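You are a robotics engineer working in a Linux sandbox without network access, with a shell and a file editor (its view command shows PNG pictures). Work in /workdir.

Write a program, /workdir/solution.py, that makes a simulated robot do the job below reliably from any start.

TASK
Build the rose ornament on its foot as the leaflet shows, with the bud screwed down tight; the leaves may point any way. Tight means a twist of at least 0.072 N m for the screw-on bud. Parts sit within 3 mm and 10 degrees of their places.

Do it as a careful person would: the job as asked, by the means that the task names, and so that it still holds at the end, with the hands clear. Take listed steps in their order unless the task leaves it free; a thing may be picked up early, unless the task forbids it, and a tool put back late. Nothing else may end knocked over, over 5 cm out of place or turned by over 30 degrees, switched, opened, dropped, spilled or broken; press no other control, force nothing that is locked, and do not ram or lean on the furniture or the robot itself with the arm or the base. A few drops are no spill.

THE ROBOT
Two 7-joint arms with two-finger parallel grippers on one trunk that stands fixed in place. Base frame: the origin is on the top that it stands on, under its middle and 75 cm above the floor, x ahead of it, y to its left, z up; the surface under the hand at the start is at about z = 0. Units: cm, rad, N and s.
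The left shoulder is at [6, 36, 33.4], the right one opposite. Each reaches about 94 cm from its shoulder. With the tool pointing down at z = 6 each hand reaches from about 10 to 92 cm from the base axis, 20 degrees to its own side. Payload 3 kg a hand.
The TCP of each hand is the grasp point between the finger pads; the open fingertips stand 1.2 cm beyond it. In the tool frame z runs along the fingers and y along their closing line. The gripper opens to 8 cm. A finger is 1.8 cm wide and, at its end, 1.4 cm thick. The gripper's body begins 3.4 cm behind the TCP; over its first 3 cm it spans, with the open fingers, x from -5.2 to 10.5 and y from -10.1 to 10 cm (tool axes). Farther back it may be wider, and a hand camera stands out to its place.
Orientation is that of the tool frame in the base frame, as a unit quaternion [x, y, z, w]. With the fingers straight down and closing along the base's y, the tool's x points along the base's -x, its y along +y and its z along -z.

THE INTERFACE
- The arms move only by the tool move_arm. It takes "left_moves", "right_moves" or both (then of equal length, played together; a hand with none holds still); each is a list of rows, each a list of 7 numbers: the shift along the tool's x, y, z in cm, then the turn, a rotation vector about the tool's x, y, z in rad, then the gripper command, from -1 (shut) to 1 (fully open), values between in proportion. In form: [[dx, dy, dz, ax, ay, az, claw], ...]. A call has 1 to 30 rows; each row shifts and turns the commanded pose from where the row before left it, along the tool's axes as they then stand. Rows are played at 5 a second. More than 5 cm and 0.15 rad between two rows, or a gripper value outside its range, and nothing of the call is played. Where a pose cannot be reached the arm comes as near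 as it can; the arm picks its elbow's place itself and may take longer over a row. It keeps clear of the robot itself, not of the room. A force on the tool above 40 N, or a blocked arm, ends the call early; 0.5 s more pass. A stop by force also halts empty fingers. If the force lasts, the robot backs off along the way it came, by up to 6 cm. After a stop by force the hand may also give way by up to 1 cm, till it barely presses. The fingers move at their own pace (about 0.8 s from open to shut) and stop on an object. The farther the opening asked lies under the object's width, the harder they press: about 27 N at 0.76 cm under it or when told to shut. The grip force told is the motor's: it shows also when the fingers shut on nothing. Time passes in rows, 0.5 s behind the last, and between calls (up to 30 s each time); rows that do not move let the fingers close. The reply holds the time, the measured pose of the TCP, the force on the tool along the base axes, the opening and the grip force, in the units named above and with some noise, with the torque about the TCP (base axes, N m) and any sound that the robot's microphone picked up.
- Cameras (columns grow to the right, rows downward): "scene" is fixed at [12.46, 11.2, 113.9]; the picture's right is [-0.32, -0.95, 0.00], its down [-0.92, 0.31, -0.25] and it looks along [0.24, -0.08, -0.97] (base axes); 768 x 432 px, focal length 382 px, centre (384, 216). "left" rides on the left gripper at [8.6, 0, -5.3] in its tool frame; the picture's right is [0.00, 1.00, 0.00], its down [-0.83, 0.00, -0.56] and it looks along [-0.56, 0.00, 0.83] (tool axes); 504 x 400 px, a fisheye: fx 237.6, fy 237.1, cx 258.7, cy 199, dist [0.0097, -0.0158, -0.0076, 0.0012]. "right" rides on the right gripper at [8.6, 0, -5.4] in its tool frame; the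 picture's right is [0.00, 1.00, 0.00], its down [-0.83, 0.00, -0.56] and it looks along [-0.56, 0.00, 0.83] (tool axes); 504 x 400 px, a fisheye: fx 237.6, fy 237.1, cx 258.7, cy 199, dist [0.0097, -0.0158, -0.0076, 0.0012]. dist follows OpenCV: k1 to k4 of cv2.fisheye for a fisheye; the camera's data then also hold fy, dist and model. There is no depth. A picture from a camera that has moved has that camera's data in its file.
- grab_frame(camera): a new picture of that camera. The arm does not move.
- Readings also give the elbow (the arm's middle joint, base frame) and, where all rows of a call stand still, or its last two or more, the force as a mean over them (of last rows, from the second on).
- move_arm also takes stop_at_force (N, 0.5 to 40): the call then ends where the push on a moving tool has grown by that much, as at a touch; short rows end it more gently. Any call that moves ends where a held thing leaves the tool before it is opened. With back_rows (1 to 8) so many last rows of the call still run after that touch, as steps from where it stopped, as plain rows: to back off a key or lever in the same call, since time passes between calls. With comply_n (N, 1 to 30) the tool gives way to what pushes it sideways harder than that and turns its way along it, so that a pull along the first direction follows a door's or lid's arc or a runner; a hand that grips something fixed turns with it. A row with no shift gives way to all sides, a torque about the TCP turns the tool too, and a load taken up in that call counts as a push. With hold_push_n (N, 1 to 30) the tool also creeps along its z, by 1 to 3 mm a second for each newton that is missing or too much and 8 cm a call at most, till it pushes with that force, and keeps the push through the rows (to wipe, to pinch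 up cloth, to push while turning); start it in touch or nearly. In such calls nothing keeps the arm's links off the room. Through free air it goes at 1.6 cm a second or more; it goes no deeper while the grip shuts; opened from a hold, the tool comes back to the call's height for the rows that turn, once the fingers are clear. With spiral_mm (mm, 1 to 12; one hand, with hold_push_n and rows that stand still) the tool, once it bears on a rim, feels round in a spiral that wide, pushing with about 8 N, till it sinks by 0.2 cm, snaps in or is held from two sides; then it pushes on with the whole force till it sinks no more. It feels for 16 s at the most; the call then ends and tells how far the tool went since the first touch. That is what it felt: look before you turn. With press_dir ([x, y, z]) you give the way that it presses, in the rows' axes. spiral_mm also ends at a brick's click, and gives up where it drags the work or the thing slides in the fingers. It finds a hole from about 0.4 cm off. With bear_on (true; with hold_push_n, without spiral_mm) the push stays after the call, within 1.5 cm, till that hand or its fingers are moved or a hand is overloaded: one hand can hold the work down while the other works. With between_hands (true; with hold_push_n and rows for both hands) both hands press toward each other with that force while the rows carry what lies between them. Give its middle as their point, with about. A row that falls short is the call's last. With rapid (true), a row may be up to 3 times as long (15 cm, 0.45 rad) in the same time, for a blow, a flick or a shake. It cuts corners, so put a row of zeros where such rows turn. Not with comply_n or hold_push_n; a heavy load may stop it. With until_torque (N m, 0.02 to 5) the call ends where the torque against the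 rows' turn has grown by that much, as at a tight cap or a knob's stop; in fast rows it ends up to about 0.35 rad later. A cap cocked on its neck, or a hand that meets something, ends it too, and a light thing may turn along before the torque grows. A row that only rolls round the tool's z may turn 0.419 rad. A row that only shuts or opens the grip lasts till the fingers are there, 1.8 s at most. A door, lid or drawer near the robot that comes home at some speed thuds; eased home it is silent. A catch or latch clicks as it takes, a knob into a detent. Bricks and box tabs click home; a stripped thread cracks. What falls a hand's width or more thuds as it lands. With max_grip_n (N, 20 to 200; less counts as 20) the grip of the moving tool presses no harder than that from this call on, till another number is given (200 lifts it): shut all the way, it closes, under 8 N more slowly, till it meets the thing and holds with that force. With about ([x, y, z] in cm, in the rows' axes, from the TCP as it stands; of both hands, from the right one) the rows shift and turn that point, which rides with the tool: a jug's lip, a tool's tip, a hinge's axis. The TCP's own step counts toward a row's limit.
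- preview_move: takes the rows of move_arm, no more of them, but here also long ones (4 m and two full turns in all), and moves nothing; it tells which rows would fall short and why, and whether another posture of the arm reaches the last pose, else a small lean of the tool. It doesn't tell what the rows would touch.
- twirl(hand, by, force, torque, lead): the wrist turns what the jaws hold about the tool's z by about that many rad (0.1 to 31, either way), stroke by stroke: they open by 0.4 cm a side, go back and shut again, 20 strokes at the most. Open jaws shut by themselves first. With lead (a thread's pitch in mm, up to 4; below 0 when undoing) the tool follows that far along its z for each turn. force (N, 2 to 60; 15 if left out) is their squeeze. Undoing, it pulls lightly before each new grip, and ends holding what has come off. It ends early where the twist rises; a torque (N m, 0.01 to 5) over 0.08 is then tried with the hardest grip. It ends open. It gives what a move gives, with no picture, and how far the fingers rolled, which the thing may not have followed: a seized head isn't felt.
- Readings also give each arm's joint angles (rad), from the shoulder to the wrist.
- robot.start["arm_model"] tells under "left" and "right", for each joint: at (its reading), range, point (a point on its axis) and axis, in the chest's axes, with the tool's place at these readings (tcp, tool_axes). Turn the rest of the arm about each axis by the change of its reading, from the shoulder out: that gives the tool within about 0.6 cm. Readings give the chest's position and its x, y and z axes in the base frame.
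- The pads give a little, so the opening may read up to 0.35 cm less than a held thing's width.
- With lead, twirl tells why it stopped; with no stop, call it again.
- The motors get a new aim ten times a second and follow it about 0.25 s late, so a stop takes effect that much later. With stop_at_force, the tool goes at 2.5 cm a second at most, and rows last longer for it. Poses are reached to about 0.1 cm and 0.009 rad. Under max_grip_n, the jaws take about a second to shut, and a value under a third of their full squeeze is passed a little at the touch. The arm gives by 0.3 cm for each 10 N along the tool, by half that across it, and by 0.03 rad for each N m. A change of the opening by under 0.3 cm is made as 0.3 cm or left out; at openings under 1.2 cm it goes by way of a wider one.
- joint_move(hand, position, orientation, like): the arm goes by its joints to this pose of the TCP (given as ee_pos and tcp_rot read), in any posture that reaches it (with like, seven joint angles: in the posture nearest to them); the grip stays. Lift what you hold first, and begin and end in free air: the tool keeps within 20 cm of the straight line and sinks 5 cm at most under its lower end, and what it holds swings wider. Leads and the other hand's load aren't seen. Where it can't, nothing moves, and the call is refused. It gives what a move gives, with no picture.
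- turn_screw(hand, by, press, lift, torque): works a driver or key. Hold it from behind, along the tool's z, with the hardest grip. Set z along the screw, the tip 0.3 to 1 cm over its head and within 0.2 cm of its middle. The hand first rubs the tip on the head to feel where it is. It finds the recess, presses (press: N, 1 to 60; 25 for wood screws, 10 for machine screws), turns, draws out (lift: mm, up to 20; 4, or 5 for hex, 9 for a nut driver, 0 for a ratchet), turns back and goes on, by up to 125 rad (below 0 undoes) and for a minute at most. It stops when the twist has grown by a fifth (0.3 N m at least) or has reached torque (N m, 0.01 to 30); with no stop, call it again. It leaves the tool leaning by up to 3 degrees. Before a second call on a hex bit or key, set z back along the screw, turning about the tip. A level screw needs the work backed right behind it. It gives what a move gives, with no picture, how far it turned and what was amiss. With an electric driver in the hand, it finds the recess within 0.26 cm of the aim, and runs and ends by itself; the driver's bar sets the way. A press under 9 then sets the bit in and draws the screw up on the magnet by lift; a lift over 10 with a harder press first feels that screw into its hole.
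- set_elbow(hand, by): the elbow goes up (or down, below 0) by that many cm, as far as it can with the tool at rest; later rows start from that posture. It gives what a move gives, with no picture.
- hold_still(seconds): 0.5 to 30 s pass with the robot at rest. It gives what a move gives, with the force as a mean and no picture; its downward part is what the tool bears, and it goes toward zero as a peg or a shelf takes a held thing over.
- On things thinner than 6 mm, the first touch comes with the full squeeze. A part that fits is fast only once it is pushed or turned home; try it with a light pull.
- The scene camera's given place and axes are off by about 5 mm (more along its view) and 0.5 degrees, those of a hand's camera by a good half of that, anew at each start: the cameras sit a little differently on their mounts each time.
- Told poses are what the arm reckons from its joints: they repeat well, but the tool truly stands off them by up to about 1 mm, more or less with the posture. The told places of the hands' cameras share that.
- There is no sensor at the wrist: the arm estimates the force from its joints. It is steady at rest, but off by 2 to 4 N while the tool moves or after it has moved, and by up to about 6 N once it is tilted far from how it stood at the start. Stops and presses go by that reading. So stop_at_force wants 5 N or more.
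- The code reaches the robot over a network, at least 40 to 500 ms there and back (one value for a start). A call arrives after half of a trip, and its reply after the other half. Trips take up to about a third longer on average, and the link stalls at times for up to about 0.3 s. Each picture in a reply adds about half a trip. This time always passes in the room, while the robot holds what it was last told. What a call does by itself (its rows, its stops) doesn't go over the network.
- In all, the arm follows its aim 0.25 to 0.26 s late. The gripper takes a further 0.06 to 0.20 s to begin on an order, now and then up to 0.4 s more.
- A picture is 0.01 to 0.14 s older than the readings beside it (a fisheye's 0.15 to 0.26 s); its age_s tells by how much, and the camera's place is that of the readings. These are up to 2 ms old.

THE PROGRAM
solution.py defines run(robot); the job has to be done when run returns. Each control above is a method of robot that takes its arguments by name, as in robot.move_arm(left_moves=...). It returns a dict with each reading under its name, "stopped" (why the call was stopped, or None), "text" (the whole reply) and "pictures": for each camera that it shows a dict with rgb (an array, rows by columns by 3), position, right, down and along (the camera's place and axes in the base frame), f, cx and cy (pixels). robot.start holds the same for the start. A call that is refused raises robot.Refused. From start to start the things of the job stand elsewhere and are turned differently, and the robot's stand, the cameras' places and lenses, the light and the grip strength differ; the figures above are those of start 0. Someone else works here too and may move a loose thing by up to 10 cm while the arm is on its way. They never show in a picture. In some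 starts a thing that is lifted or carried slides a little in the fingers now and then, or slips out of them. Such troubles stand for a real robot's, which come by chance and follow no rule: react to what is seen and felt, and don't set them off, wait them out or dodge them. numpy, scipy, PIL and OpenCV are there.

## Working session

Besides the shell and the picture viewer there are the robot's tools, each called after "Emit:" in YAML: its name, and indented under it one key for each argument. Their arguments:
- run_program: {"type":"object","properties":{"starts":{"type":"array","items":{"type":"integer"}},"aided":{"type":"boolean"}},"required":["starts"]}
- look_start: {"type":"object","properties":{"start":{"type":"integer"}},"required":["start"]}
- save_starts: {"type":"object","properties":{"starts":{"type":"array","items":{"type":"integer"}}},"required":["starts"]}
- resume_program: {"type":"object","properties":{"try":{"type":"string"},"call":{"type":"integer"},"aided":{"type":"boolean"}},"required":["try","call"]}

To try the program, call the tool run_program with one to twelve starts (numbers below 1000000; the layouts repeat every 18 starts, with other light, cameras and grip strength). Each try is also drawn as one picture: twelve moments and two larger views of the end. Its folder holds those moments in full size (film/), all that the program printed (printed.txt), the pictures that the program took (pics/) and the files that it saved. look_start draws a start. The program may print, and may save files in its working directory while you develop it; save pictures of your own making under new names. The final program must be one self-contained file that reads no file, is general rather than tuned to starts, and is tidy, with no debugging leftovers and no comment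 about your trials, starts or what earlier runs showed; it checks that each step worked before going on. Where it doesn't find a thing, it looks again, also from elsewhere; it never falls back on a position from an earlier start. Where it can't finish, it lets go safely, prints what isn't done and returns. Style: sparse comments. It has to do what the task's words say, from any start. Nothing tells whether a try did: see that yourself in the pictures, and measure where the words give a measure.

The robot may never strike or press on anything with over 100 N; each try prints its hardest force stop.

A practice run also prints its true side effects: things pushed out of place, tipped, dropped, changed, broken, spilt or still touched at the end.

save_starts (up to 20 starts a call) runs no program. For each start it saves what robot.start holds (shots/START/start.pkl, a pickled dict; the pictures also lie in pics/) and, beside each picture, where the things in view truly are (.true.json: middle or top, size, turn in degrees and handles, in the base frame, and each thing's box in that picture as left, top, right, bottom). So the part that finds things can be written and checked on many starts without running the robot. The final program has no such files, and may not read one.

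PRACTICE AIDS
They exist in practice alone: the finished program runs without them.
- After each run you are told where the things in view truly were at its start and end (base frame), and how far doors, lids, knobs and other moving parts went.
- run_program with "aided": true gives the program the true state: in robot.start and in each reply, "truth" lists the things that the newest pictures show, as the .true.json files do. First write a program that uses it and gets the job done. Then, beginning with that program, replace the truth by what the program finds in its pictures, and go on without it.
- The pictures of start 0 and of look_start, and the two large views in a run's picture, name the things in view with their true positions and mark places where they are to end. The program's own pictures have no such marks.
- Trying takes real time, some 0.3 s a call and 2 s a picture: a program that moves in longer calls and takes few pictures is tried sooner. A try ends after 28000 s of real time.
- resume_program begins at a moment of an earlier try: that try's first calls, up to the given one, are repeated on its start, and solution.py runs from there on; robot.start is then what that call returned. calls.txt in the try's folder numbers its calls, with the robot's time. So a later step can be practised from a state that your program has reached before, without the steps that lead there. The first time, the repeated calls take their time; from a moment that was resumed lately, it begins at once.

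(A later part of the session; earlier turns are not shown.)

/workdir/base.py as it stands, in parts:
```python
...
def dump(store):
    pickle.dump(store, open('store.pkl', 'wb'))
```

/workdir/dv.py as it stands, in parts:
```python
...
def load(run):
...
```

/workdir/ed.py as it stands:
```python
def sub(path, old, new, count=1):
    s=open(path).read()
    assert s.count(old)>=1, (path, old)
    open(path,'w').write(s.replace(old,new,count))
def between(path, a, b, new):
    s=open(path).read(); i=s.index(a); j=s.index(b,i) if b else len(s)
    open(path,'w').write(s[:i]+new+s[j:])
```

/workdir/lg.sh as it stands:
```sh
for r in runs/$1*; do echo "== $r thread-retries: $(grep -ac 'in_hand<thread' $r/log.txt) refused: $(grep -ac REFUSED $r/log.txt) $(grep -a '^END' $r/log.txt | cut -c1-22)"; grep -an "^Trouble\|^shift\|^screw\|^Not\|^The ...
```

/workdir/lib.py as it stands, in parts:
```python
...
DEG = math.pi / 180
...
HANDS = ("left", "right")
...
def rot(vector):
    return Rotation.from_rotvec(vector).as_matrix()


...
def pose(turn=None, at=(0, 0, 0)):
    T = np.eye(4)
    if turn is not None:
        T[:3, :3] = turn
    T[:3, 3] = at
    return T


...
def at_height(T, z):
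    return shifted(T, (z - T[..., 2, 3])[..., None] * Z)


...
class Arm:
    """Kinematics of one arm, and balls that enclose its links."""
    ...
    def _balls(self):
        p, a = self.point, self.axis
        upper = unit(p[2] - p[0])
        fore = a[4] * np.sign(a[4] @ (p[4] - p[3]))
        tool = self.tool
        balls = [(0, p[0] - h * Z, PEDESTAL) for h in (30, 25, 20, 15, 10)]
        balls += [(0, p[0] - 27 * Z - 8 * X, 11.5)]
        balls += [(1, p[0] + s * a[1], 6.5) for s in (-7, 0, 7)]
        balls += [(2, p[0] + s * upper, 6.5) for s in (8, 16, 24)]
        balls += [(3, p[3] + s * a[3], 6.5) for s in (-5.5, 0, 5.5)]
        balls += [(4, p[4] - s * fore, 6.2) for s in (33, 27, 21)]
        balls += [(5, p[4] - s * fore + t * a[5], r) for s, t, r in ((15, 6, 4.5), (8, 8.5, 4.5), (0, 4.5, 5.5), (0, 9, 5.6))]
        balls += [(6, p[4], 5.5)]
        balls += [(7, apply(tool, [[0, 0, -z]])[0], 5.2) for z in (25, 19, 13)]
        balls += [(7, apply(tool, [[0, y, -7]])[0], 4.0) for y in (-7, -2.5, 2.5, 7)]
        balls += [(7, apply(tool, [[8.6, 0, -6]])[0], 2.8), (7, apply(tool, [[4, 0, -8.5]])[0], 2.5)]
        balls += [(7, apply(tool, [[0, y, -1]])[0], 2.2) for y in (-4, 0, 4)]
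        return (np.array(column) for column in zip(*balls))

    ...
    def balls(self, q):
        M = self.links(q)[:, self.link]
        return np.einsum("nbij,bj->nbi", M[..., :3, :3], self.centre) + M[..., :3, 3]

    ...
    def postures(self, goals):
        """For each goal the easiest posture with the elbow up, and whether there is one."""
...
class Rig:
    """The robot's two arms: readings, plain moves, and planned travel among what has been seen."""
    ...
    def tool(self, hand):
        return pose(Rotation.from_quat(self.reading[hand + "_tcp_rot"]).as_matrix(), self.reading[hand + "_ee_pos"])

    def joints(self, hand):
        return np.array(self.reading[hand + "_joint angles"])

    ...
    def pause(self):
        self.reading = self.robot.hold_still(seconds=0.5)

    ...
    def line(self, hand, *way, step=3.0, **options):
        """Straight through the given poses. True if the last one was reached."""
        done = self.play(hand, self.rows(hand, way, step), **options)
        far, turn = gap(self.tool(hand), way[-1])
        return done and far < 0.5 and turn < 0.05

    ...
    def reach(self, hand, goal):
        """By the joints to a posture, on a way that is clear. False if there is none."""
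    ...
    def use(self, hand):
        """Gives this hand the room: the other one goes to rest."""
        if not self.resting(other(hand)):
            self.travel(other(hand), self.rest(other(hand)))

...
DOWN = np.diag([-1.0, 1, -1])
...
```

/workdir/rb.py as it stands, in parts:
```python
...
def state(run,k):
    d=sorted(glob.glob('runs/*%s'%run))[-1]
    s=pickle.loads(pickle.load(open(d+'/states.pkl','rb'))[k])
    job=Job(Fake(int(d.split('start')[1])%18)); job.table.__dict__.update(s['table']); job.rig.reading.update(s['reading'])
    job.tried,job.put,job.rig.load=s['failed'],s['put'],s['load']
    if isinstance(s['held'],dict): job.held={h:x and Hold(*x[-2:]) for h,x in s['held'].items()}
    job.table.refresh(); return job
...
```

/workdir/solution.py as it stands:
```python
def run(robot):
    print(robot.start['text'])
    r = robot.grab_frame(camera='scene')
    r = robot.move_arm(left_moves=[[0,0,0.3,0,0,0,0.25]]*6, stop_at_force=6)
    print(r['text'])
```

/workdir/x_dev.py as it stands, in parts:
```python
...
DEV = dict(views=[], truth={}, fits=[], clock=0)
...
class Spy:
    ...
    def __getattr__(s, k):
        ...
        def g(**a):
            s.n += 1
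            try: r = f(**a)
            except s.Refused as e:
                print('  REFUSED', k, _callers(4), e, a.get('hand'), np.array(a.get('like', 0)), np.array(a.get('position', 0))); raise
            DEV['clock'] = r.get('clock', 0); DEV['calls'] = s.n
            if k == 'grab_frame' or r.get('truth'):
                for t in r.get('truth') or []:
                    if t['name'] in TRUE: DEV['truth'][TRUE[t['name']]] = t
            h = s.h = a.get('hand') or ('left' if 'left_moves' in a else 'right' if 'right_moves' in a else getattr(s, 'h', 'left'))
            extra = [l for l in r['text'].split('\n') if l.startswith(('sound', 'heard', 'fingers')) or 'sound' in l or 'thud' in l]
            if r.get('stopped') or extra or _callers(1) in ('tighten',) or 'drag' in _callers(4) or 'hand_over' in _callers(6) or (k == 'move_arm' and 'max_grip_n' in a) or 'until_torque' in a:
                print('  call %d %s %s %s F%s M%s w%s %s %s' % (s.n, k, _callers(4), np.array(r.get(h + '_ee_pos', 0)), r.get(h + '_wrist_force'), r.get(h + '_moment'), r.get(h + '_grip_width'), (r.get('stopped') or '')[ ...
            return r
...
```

View /workdir/runs/046_start134/film.png

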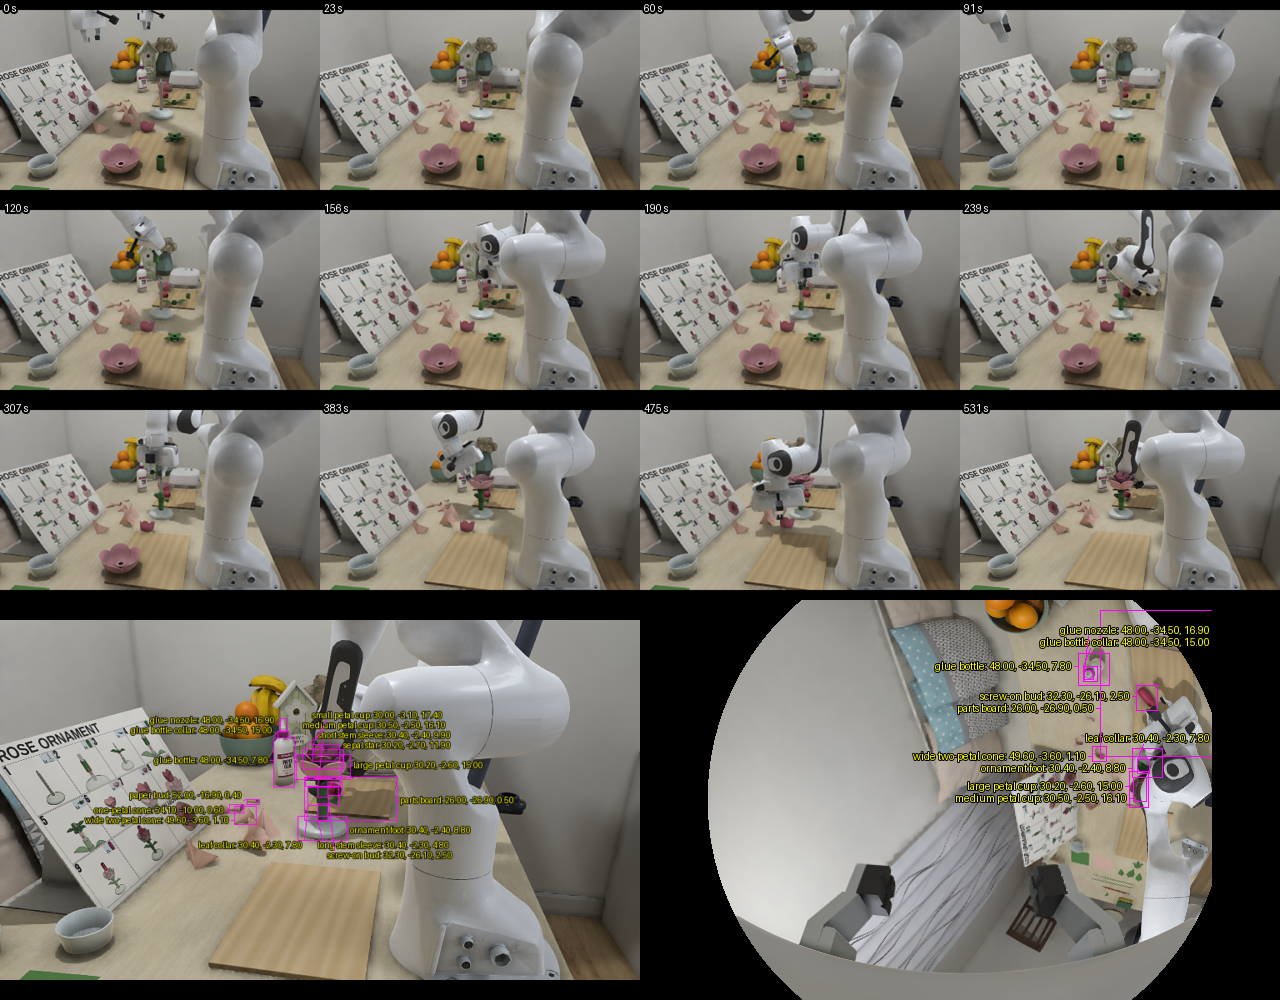

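```bash
cd /workdir && ls runs/046_start134/* | head -30; grep -l "blocked" runs/*/log.txt; OMP_NUM_THREADS=1 python3 - <<'EOF'
from rb import *
job=state('043_start134',1); a=job.rig.arms['left']; print(a.at); print(a.point); print(a.axis); print(a.tool)
EOF
```

```text
runs/046_start134/calls.txt
runs/046_start134/film.png
runs/046_start134/printed.txt
runs/046_start134/solution.py

runs/046_start134/film:
00_0s.png
01_23s.png
02_60s.png
03_91s.png
04_120s.png
05_156s.png
06_190s.png
07_239s.png
08_307s.png
09_383s.png
10_475s.png
11_531s.png

runs/046_start134/pics:
350_scene.json
350_scene.png
runs/028_start64/log.txt
runs/028_start69/log.txt
runs/032_start80/log.txt
runs/043_start134/log.txt
[ 0.42  0.11  0.12  1.99 -0.01  1.05  0.55]
[[ 5.99 36.03 33.38]
 [ 5.99 36.03 33.38]
 [ 9.06 34.65 64.8 ]
 [16.09 30.43 63.93]
 [48.1  11.08 51.95]
 [48.1  11.08 51.95]
 [55.59  6.51 41.23]]
[[ 0.    0.   -1.  ]
 [ 0.41  0.91  0.  ]
 [-0.1   0.04 -0.99]
 [ 0.51  0.86 -0.01]
 [-0.74  0.45  0.5 ]
 [ 0.52  0.85 -0.  ]
 [ 0.   -0.    1.  ]]
[[-1.    0.   -0.   55.57]
 [ 0.    1.    0.    6.52]
 [ 0.    0.   -1.   31.23]
 [ 0.    0.    0.    1.  ]]
```

```bash
cd /workdir && cat > t91.py <<'EOF'
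from rb import *
import json
def draw(rgb,cam,arms,qs,scale=2):
    im=cv2.resize(np.ascontiguousarray(rgb[...,:3]),None,fx=scale,fy=scale)
    R=np.array([cam['right'],cam['down'],cam['along']])
    for h,q in qs.items():
        a=arms[h]; b=a.balls(np.array([q]))[0]
        for c,r,l in zip(b,a.radius,a.link):
            if l<1: continue
            p=R@(c-cam['position'])
            cv2.circle(im,(int(scale*(cam['cx']+cam['f']*p[0]/p[2])),int(scale*(cam['cy']+cam['f']*p[1]/p[2]))),int(scale*cam['f']*r/p[2]),(255,0,0) if l==5 else (0,160,0) if l in(6,7) else (0,0,255),1)
    return im
job=state('043_start134',1); rig=job.rig
cam=json.load(open('runs/046_start134/pics/350_scene.json')); rgb=np.array(Image.open('runs/046_start134/pics/350_scene.png'))
a=draw(rgb,cam,rig.arms,{'left':[1.114,0.604,0.056,1.95,-2.077,0.293,-0.799],'right':[0.009,-0.7,-0.005,1.801,-0.002,1.398,-1.307]})
s=rig.robot.start
b=draw(s['pictures']['scene']['rgb'],s['pictures']['scene'],rig.arms,{h:s[h+'_joint angles'] for h in HANDS})
Image.fromarray(np.vstack([a[200:,200:1400],b[200:,200:1400]])).save('m0.png')
for h in HANDS: print(h, rig.arms[h].axis)
EOF
OMP_NUM_THREADS=1 python3 t91.py
```

```text
left [[ 0.    0.   -1.  ]
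 [ 0.41  0.91  0.  ]
 [-0.1   0.04 -0.99]
 [ 0.51  0.86 -0.01]
 [-0.74  0.45  0.5 ]
 [ 0.52  0.85 -0.  ]
 [ 0.   -0.    1.  ]]
right [[ 0.    0.    1.  ]
 [-0.05  1.    0.  ]
 [-0.67 -0.03  0.74]
 [-0.03  1.    0.01]
 [ 0.9   0.04 -0.43]
 [-0.04  1.   -0.  ]
 [-0.   -0.   -1.  ]]
```

View /workdir/m0.png

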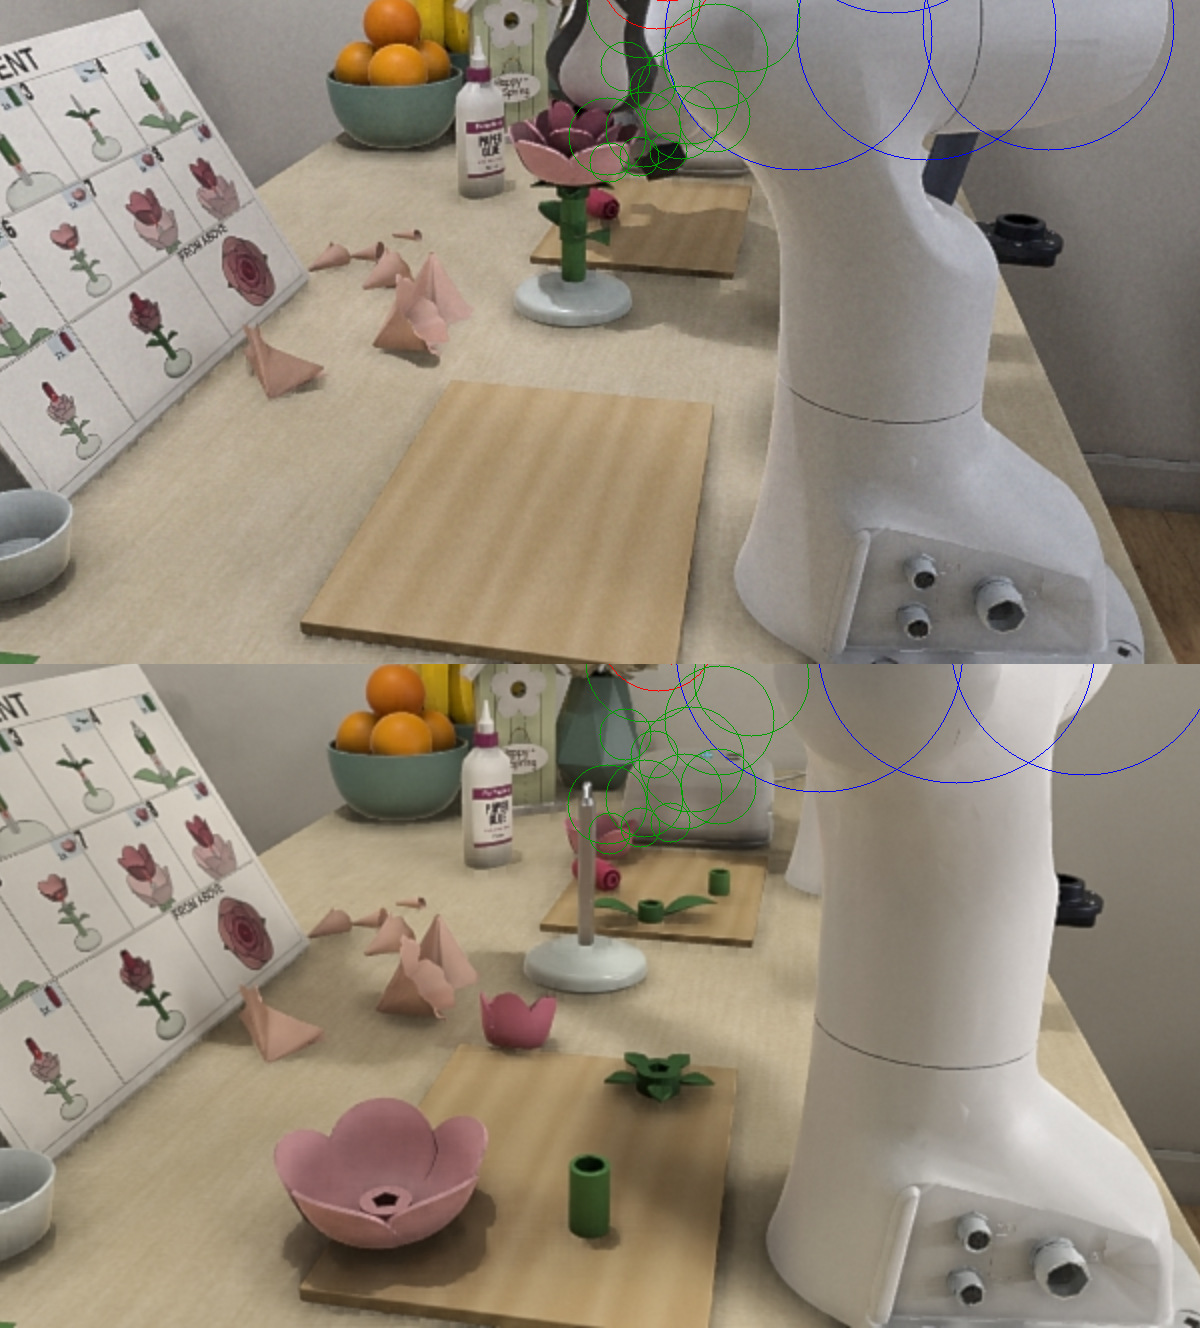

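```bash
cd /workdir && cat > x_arm.py <<'EOF'


import pickle
def run(robot):
    rig = Rig(robot); out = []
    for hand in HANDS: rig.line(hand, at_height(rig.tool(hand), 42))
    for hand in HANDS:
        rig.use(hand); arm = rig.arms[hand]
        for tilt in (0, 50, -50):
            T = pose(rot(tilt * DEG * X) @ DOWN, (36, 0, 26))
            T[:3, 3] = np.array([36, 0, 45]) + 20 * T[:3, 2]
            q = arm.postures([T])[0][0]
            if rig.reach(hand, q):
                rig.pause()
                out.append((robot.grab_frame(camera='scene')['pictures']['scene'], {h: rig.joints(h) for h in HANDS}, hand))
    pickle.dump((out, {k: robot.start[k] for k in ('arm_model', 'chest position', 'chest axes')}), open('arm.pkl', 'wb'))
EOF
cat lib.py x_arm.py > solution.py
```

```text
(no output)
```

Emit:
run_program:
  starts: [0]
  aided: true

```text
start 0: the program ran to its end; ended at 36 s after 27 calls; force stops 0; side effects: none; picture: runs/047_start0/film.png
truly, at the start (base frame, cm): ornament foot middle [21.7, -1.9, 8.7], turned 71.0 degrees; long stem sleeve middle [20.0, 24.7, 2.9], turned -90.0 degrees; leaf collar middle [35.8, -14.5, 1.9], turned 8.0 degrees; short stem sleeve middle [31.1, -22.7, 2.2], turned -177.0 degrees; sepal star middle [22.1, 13.6, 1.7], turned -12.0 degrees; large petal cup middle [35.8, 38.7, 3.2], turned -127.0 degrees; medium petal cup middle [35.7, -36.6, 3.1], turned -112.0 degrees; small petal cup middle [33.4, 17.1, 2.9], turned -123.0 degrees; screw-on bud middle [21.5, -15.1, 2.5], turned 1.0 degrees; glue nozzle middle [48.0, -34.5, 16.9], turned to 120.0 degrees (shut 0.0, open 120.0); glue bottle collar middle [48.0, -34.5, 15.0], turned -128.0 degrees; bird house ornament middle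 [50.9, -60.7, 13.8], turned -144.0 degrees; glue bottle middle [48.0, -34.5, 7.8], turned -128.0 degrees; oval sign middle [50.0, -59.5, 9.1], turned -144.0 degrees; orange middle [64.7, -52.6, 10.6], turned -41.0 degrees; orange middle [67.4, -59.1, 16.4], turned -90.0 degrees
truly, at the end (base frame, cm): ornament foot middle [21.7, -1.9, 8.7], turned 71.0 degrees; long stem sleeve middle [20.0, 24.7, 2.9], turned -90.0 degrees; leaf collar middle [35.8, -14.5, 1.9], turned 8.0 degrees; short stem sleeve middle [31.1, -22.7, 2.2], turned -177.0 degrees; sepal star middle [22.1, 13.6, 1.7], turned -12.0 degrees; large petal cup middle [35.8, 38.7, 3.2], turned -127.0 degrees; medium petal cup middle [35.7, -36.6, 3.1], turned -112.0 degrees; small petal cup middle [33.4, 17.1, 2.9], turned -123.0 degrees; screw-on bud middle [21.5, -15.1, 2.5], turned 1.0 degrees; glue nozzle middle [48.0, -34.5, 16.9], turned to 120.0 degrees (shut 0.0, open 120.0); glue bottle collar middle [48.0, -34.5, 15.0], turned -128.0 degrees; glue bottle middle [48.0, -34.5, 7.8], turned -128.0 degrees; narrow three-petal cone middle [42.9, 1.4, 2.7], its own corners [[40.3, 4.3, 0.2], [41.7, -2.4, 0.2], [45.4, -1.4, 0.2], [46.0, 4.1, 0.1]], 67% lying open; parts board middle [26.8, -27.7, 0.5], turned -93.0 degrees; paper bud middle [52.0, -16.9, 0.4], its own corners [[50.4, -15.8, 0.5], [50.2, -17.2, 0.5], [53.5, -17.5, 0.2], [53.6, -17.1, 0.2]], 100% lying open; wide two-petal cone middle [49.6, -3.6, 1.1], its own corners [[46.6, -2.8, 2.3], [48.6, -6.3, 0.1], [49.7, -7.0, 1.5], [51.4, -2.1, 0.4]], 47% lying open
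truly, parts that move: glue nozzle turns from 0 (shut) to 120 (open) degrees: 120 at the start, 120 to 120 on the way, 120 at the end
```

```bash
cd /workdir && cat > t92.py <<'EOF'
import pickle, numpy as np, cv2
from PIL import Image
from lib import *
out,st=pickle.load(open('runs/047_start0/arm.pkl','rb'))
arms={h:Arm(st,h) for h in HANDS}
ims=[]
for cam,qs,hand in out:
    scale=1.3
    im=cv2.resize(np.ascontiguousarray(cam['rgb']),None,fx=scale,fy=scale)
    R=np.array([cam['right'],cam['down'],cam['along']])
    a=arms[hand]; b=a.balls(np.array([qs[hand]]))[0]
    for c,r,l in zip(b,a.radius,a.link):
        if l<1: continue
        p=R@(c-cam['position'])
        cv2.circle(im,(int(scale*(cam['cx']+cam['f']*p[0]/p[2])),int(scale*(cam['cy']+cam['f']*p[1]/p[2]))),int(scale*cam['f']*r/p[2]),(255,0,0) if l==5 else (0,160,0) if l in(6,7) else (0,0,255),1)
    x0=int(scale*(130 if hand=='left' else 290))
    ims.append(im[int(60*scale):,x0:x0+int(400*scale)])
    print(hand,qs[hand])
Image.fromarray(np.vstack([np.hstack(ims[:3]),np.hstack(ims[3:])])).save('m0.png')
EOF
OMP_NUM_THREADS=1 python3 t92.py
```

```text
left [ 0.845 -0.122  0.031  2.442  0.005  0.824  0.873]
left [ 0.782 -0.127  0.11   2.293 -0.497  1.702  1.014]
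left [ 0.901 -0.021  0.14   2.293  1.414  0.407 -0.185]
right [ 0.838 -0.124  0.038  2.44   0.009  0.826  0.871]
right [ 0.997 -0.021  0.044  2.293  1.401  0.405 -0.175]
right [ 0.792 -0.129  0.098  2.292 -0.494  1.702  1.011]
```

View /workdir/m0.png

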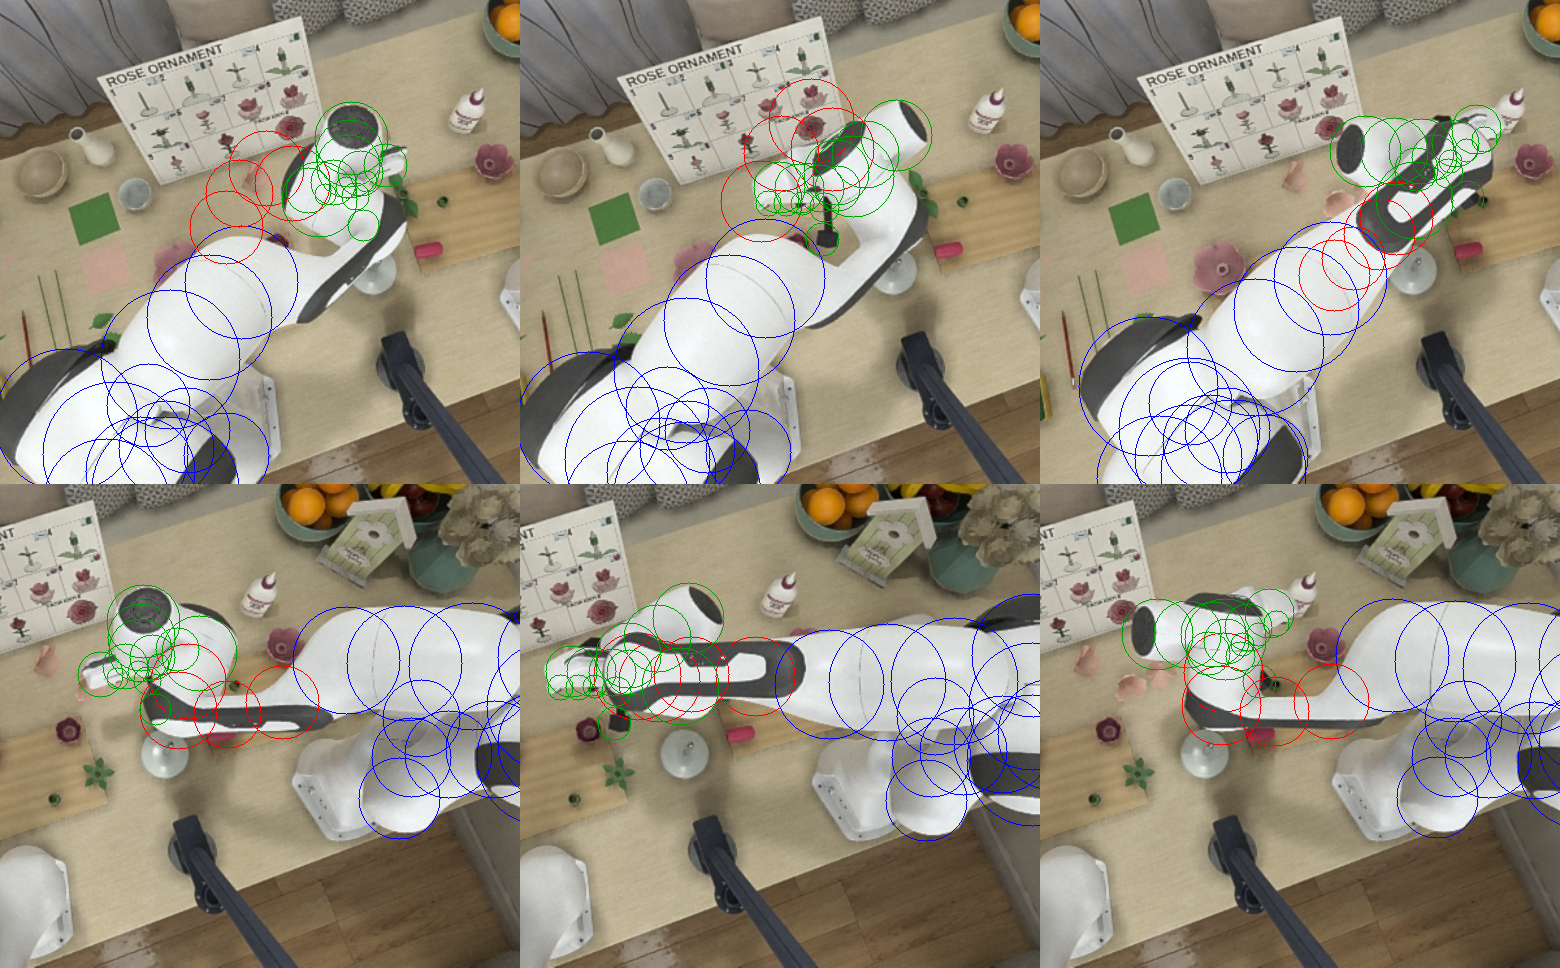

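```bash
cd /workdir && cat > /tmp/e.py <<'EOF'
import sys; sys.path.insert(0,'/workdir')
from ed import *
B='src/b_kin.py'
sub(B,'''        tool = self.tool
''','''        tool, inward = self.tool, -self.side * a[5]
''')
sub(B,'p[4] - s * fore + t * a[5], r)','p[4] - s * fore + t * inward, r)')
EOF
python3 /tmp/e.py; ./mk.sh; cat lib.py x_dev.py > solution.py; cat t21.py; OMP_NUM_THREADS=1 python3 t92.py >/dev/null
```

```text
from rb import *
from t_plan import *
from multiprocessing import Pool
ref=state('026_start55',2).table.clutter
ref=ref[(ref[:,1]<-44)|(ref[:,0]>43)]
def poses(T):
    out={}
    for n,t in T.items():
        if n not in TRUE or TRUE[n]=='foot': continue
        name=TRUE[n]; sh=SHAPES[name]; c=np.array(t['centre'],float)
        if t['tilt']<8: out[name]=pose(rot((t['yaw']+18*(sh.fold==5))*DEG*Z),[c[0],c[1],t['foot_top_z'][0]])
        elif t['tilt']>75 and sh.fold==0: out[name]=lying(name,c,(t['yaw']-90)*DEG)
        else: out[name]=pose(rot((t['yaw']+18*(sh.fold==5))*DEG*Z),[c[0],c[1],0.9]); t['odd']=1
    return out
def one(s):
    job,T=world(s,'long sleeve'); t=job.table; t.clutter=ref
    t.loose={n:[(0,P)] for n,P in poses(T).items()}; t.refresh(); out='%d lamp %s:'%(s,T.get('nail lamp',{}).get('centre'))
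    names=list(SEAT)
    if np.linalg.norm(t.from_stem('bud',t.loose['bud'][0][1]))<HEMMED: names=['bud']+names[:-1]
    for n in names:
        if n not in t.loose: out+=' %s unseen'%n; continue
        W=t.loose[n][0][1]; P=job.pickings(n,W,plain_grasps(n))
        if not P or P[0][0]>3: out+=' | %s %s'%(n,'%.1f(%d) %s %s'%(P[0][0],len(P),P[0][1].hand,P[0][1].grasp.kind) if P else 'NONE')
        if (not P or P[0][0]>4) and SHAPES[n].fold==0:
            t0=time.time(); P=job.pickings(n,W,sweeps(n,W),80)
            if P: out+=' sweep %.1f(%d) %s z %s op %.1f %.0fs'%(P[0][0],len(P),P[0][1].hand,(W@P[0][1].grasp.tool)[:3,2],P[0][1].grasp.opening,time.time()-t0)
        if not P:
            t0=time.time()
            try: p=job.plan_drag(n,t.loose[n][0][1]); W=t.loose[n][0][1]@p.grasp.tool; out+=' drag %s by %s z %s y %s lift %s %.0fs'%(p.hand,p.grasp.kind,W[:3,2],W[:3,1],p.lift,time.time()-t0)
            except Trouble as e: out+=' '+str(e)
        del t.loose[n]; t.refresh()
    return out
if __name__=='__main__':
    with Pool(2) as P:
        for r in P.imap(one,[int(a) for a in sys.argv[1:]] or range(18)): print(r)
```

View /workdir/m0.png

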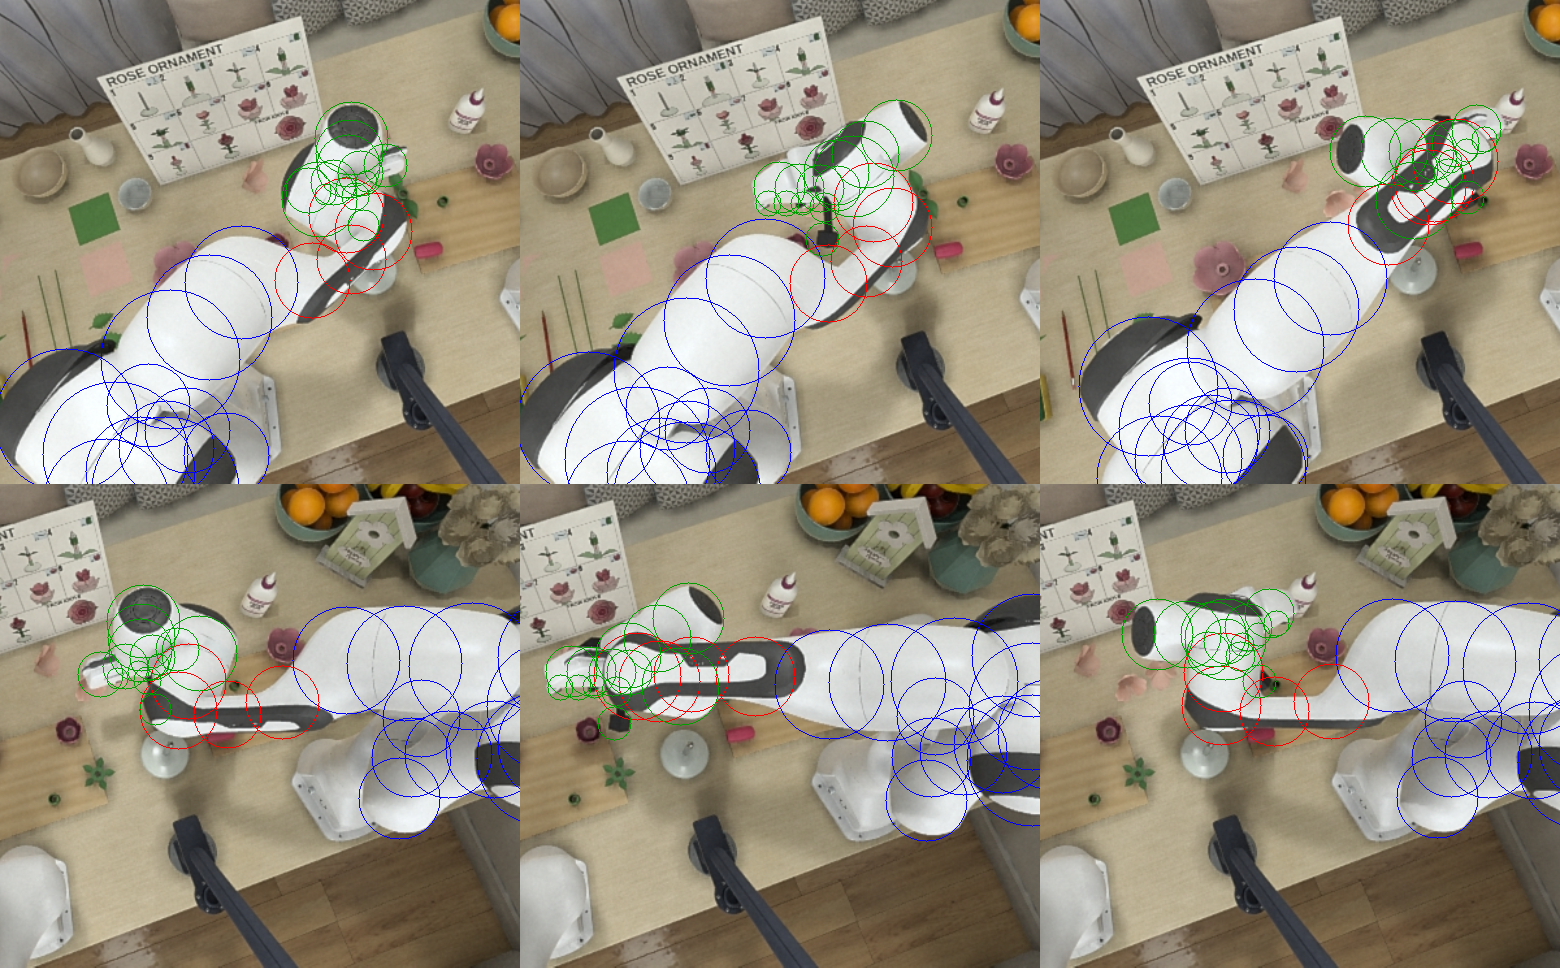

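```bash
cd /workdir && cat > /tmp/e.py <<'EOF'
import sys; sys.path.insert(0,'/workdir')
from ed import *
sub('x_dev.py',"""if l.startswith(('sound', 'heard', 'fingers')) or 'sound' in l or 'thud' in l]""","""if l and not l.startswith(('clock', 'left_', 'right_', 'chest', 'stopped', 'strokes', 'stops so far', 'left joints allow', 'right joints allow')) and k != 'grab_frame' and not (l.startswith('hardest') and l in DEV.setdefault('seen', set()))]
            DEV.setdefault('seen', set()).update(extra)""")
sub('lg.sh','\\|heard"','\\|heard\\|leant\\|hardest\\|blocked"')
EOF
python3 /tmp/e.py; cat lib.py x_dev.py > solution.py; export OMP_NUM_THREADS=1; time python3 t21.py 2>&1 | cut -c1-330
```

```text
0 lamp None:
1 lamp [24.9, -56.4, 5.0]: | leaf collar 4.0(2) left (2.0, 45) | short sleeve NONE drag left by [4.5  7.79 0.  ] z [-0.5  -0.72 -0.48] y [ 0.1 -0.6  0.8] lift [ 8.34  3.38 10.1 ] 35s
2 lamp None:
3 lamp None:
4 lamp None:
5 lamp None: | long sleeve 4.5(1) left (3.85, 58) sweep 4.1(40) left z [-0.77 -0.39 -0.5 ] op 8.0 25s
6 lamp None: | leaf collar 3.8(3) left (2.1, 25)
7 lamp None: | long sleeve 3.6(6) right (3.95, -39)
8 lamp None:
9 lamp None:
10 lamp None: sepal star unseen | bud NONE sweep 6.9(14) left z [-0.28 -0.66 -0.7 ] op 8.0 13s
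11 lamp None:
12 lamp None:
13 lamp None: | short sleeve 7.2(2) right (2.4, 58) sweep 6.3(67) right z [-0.54 -0.63 -0.55] op 3.6 18s sepal star unseen
14 lamp None:
15 lamp None: | short sleeve NONE sweep 5.9(19) left z [-0.42 -0.39 -0.82] op 4.2 12s | bud 4.9(4) left (3.2, -90) sweep 3.5(53) left z [ 0.43 -0.3  -0.85] op 4.9 2s
16 lamp None:
17 lamp None: | bud NONE sweep 3.1(77) right z [-0.43 -0.65 -0.63] op 5.5 5s
real	2m35.883s
user	5m3.064s
sys	0m0.376s
```

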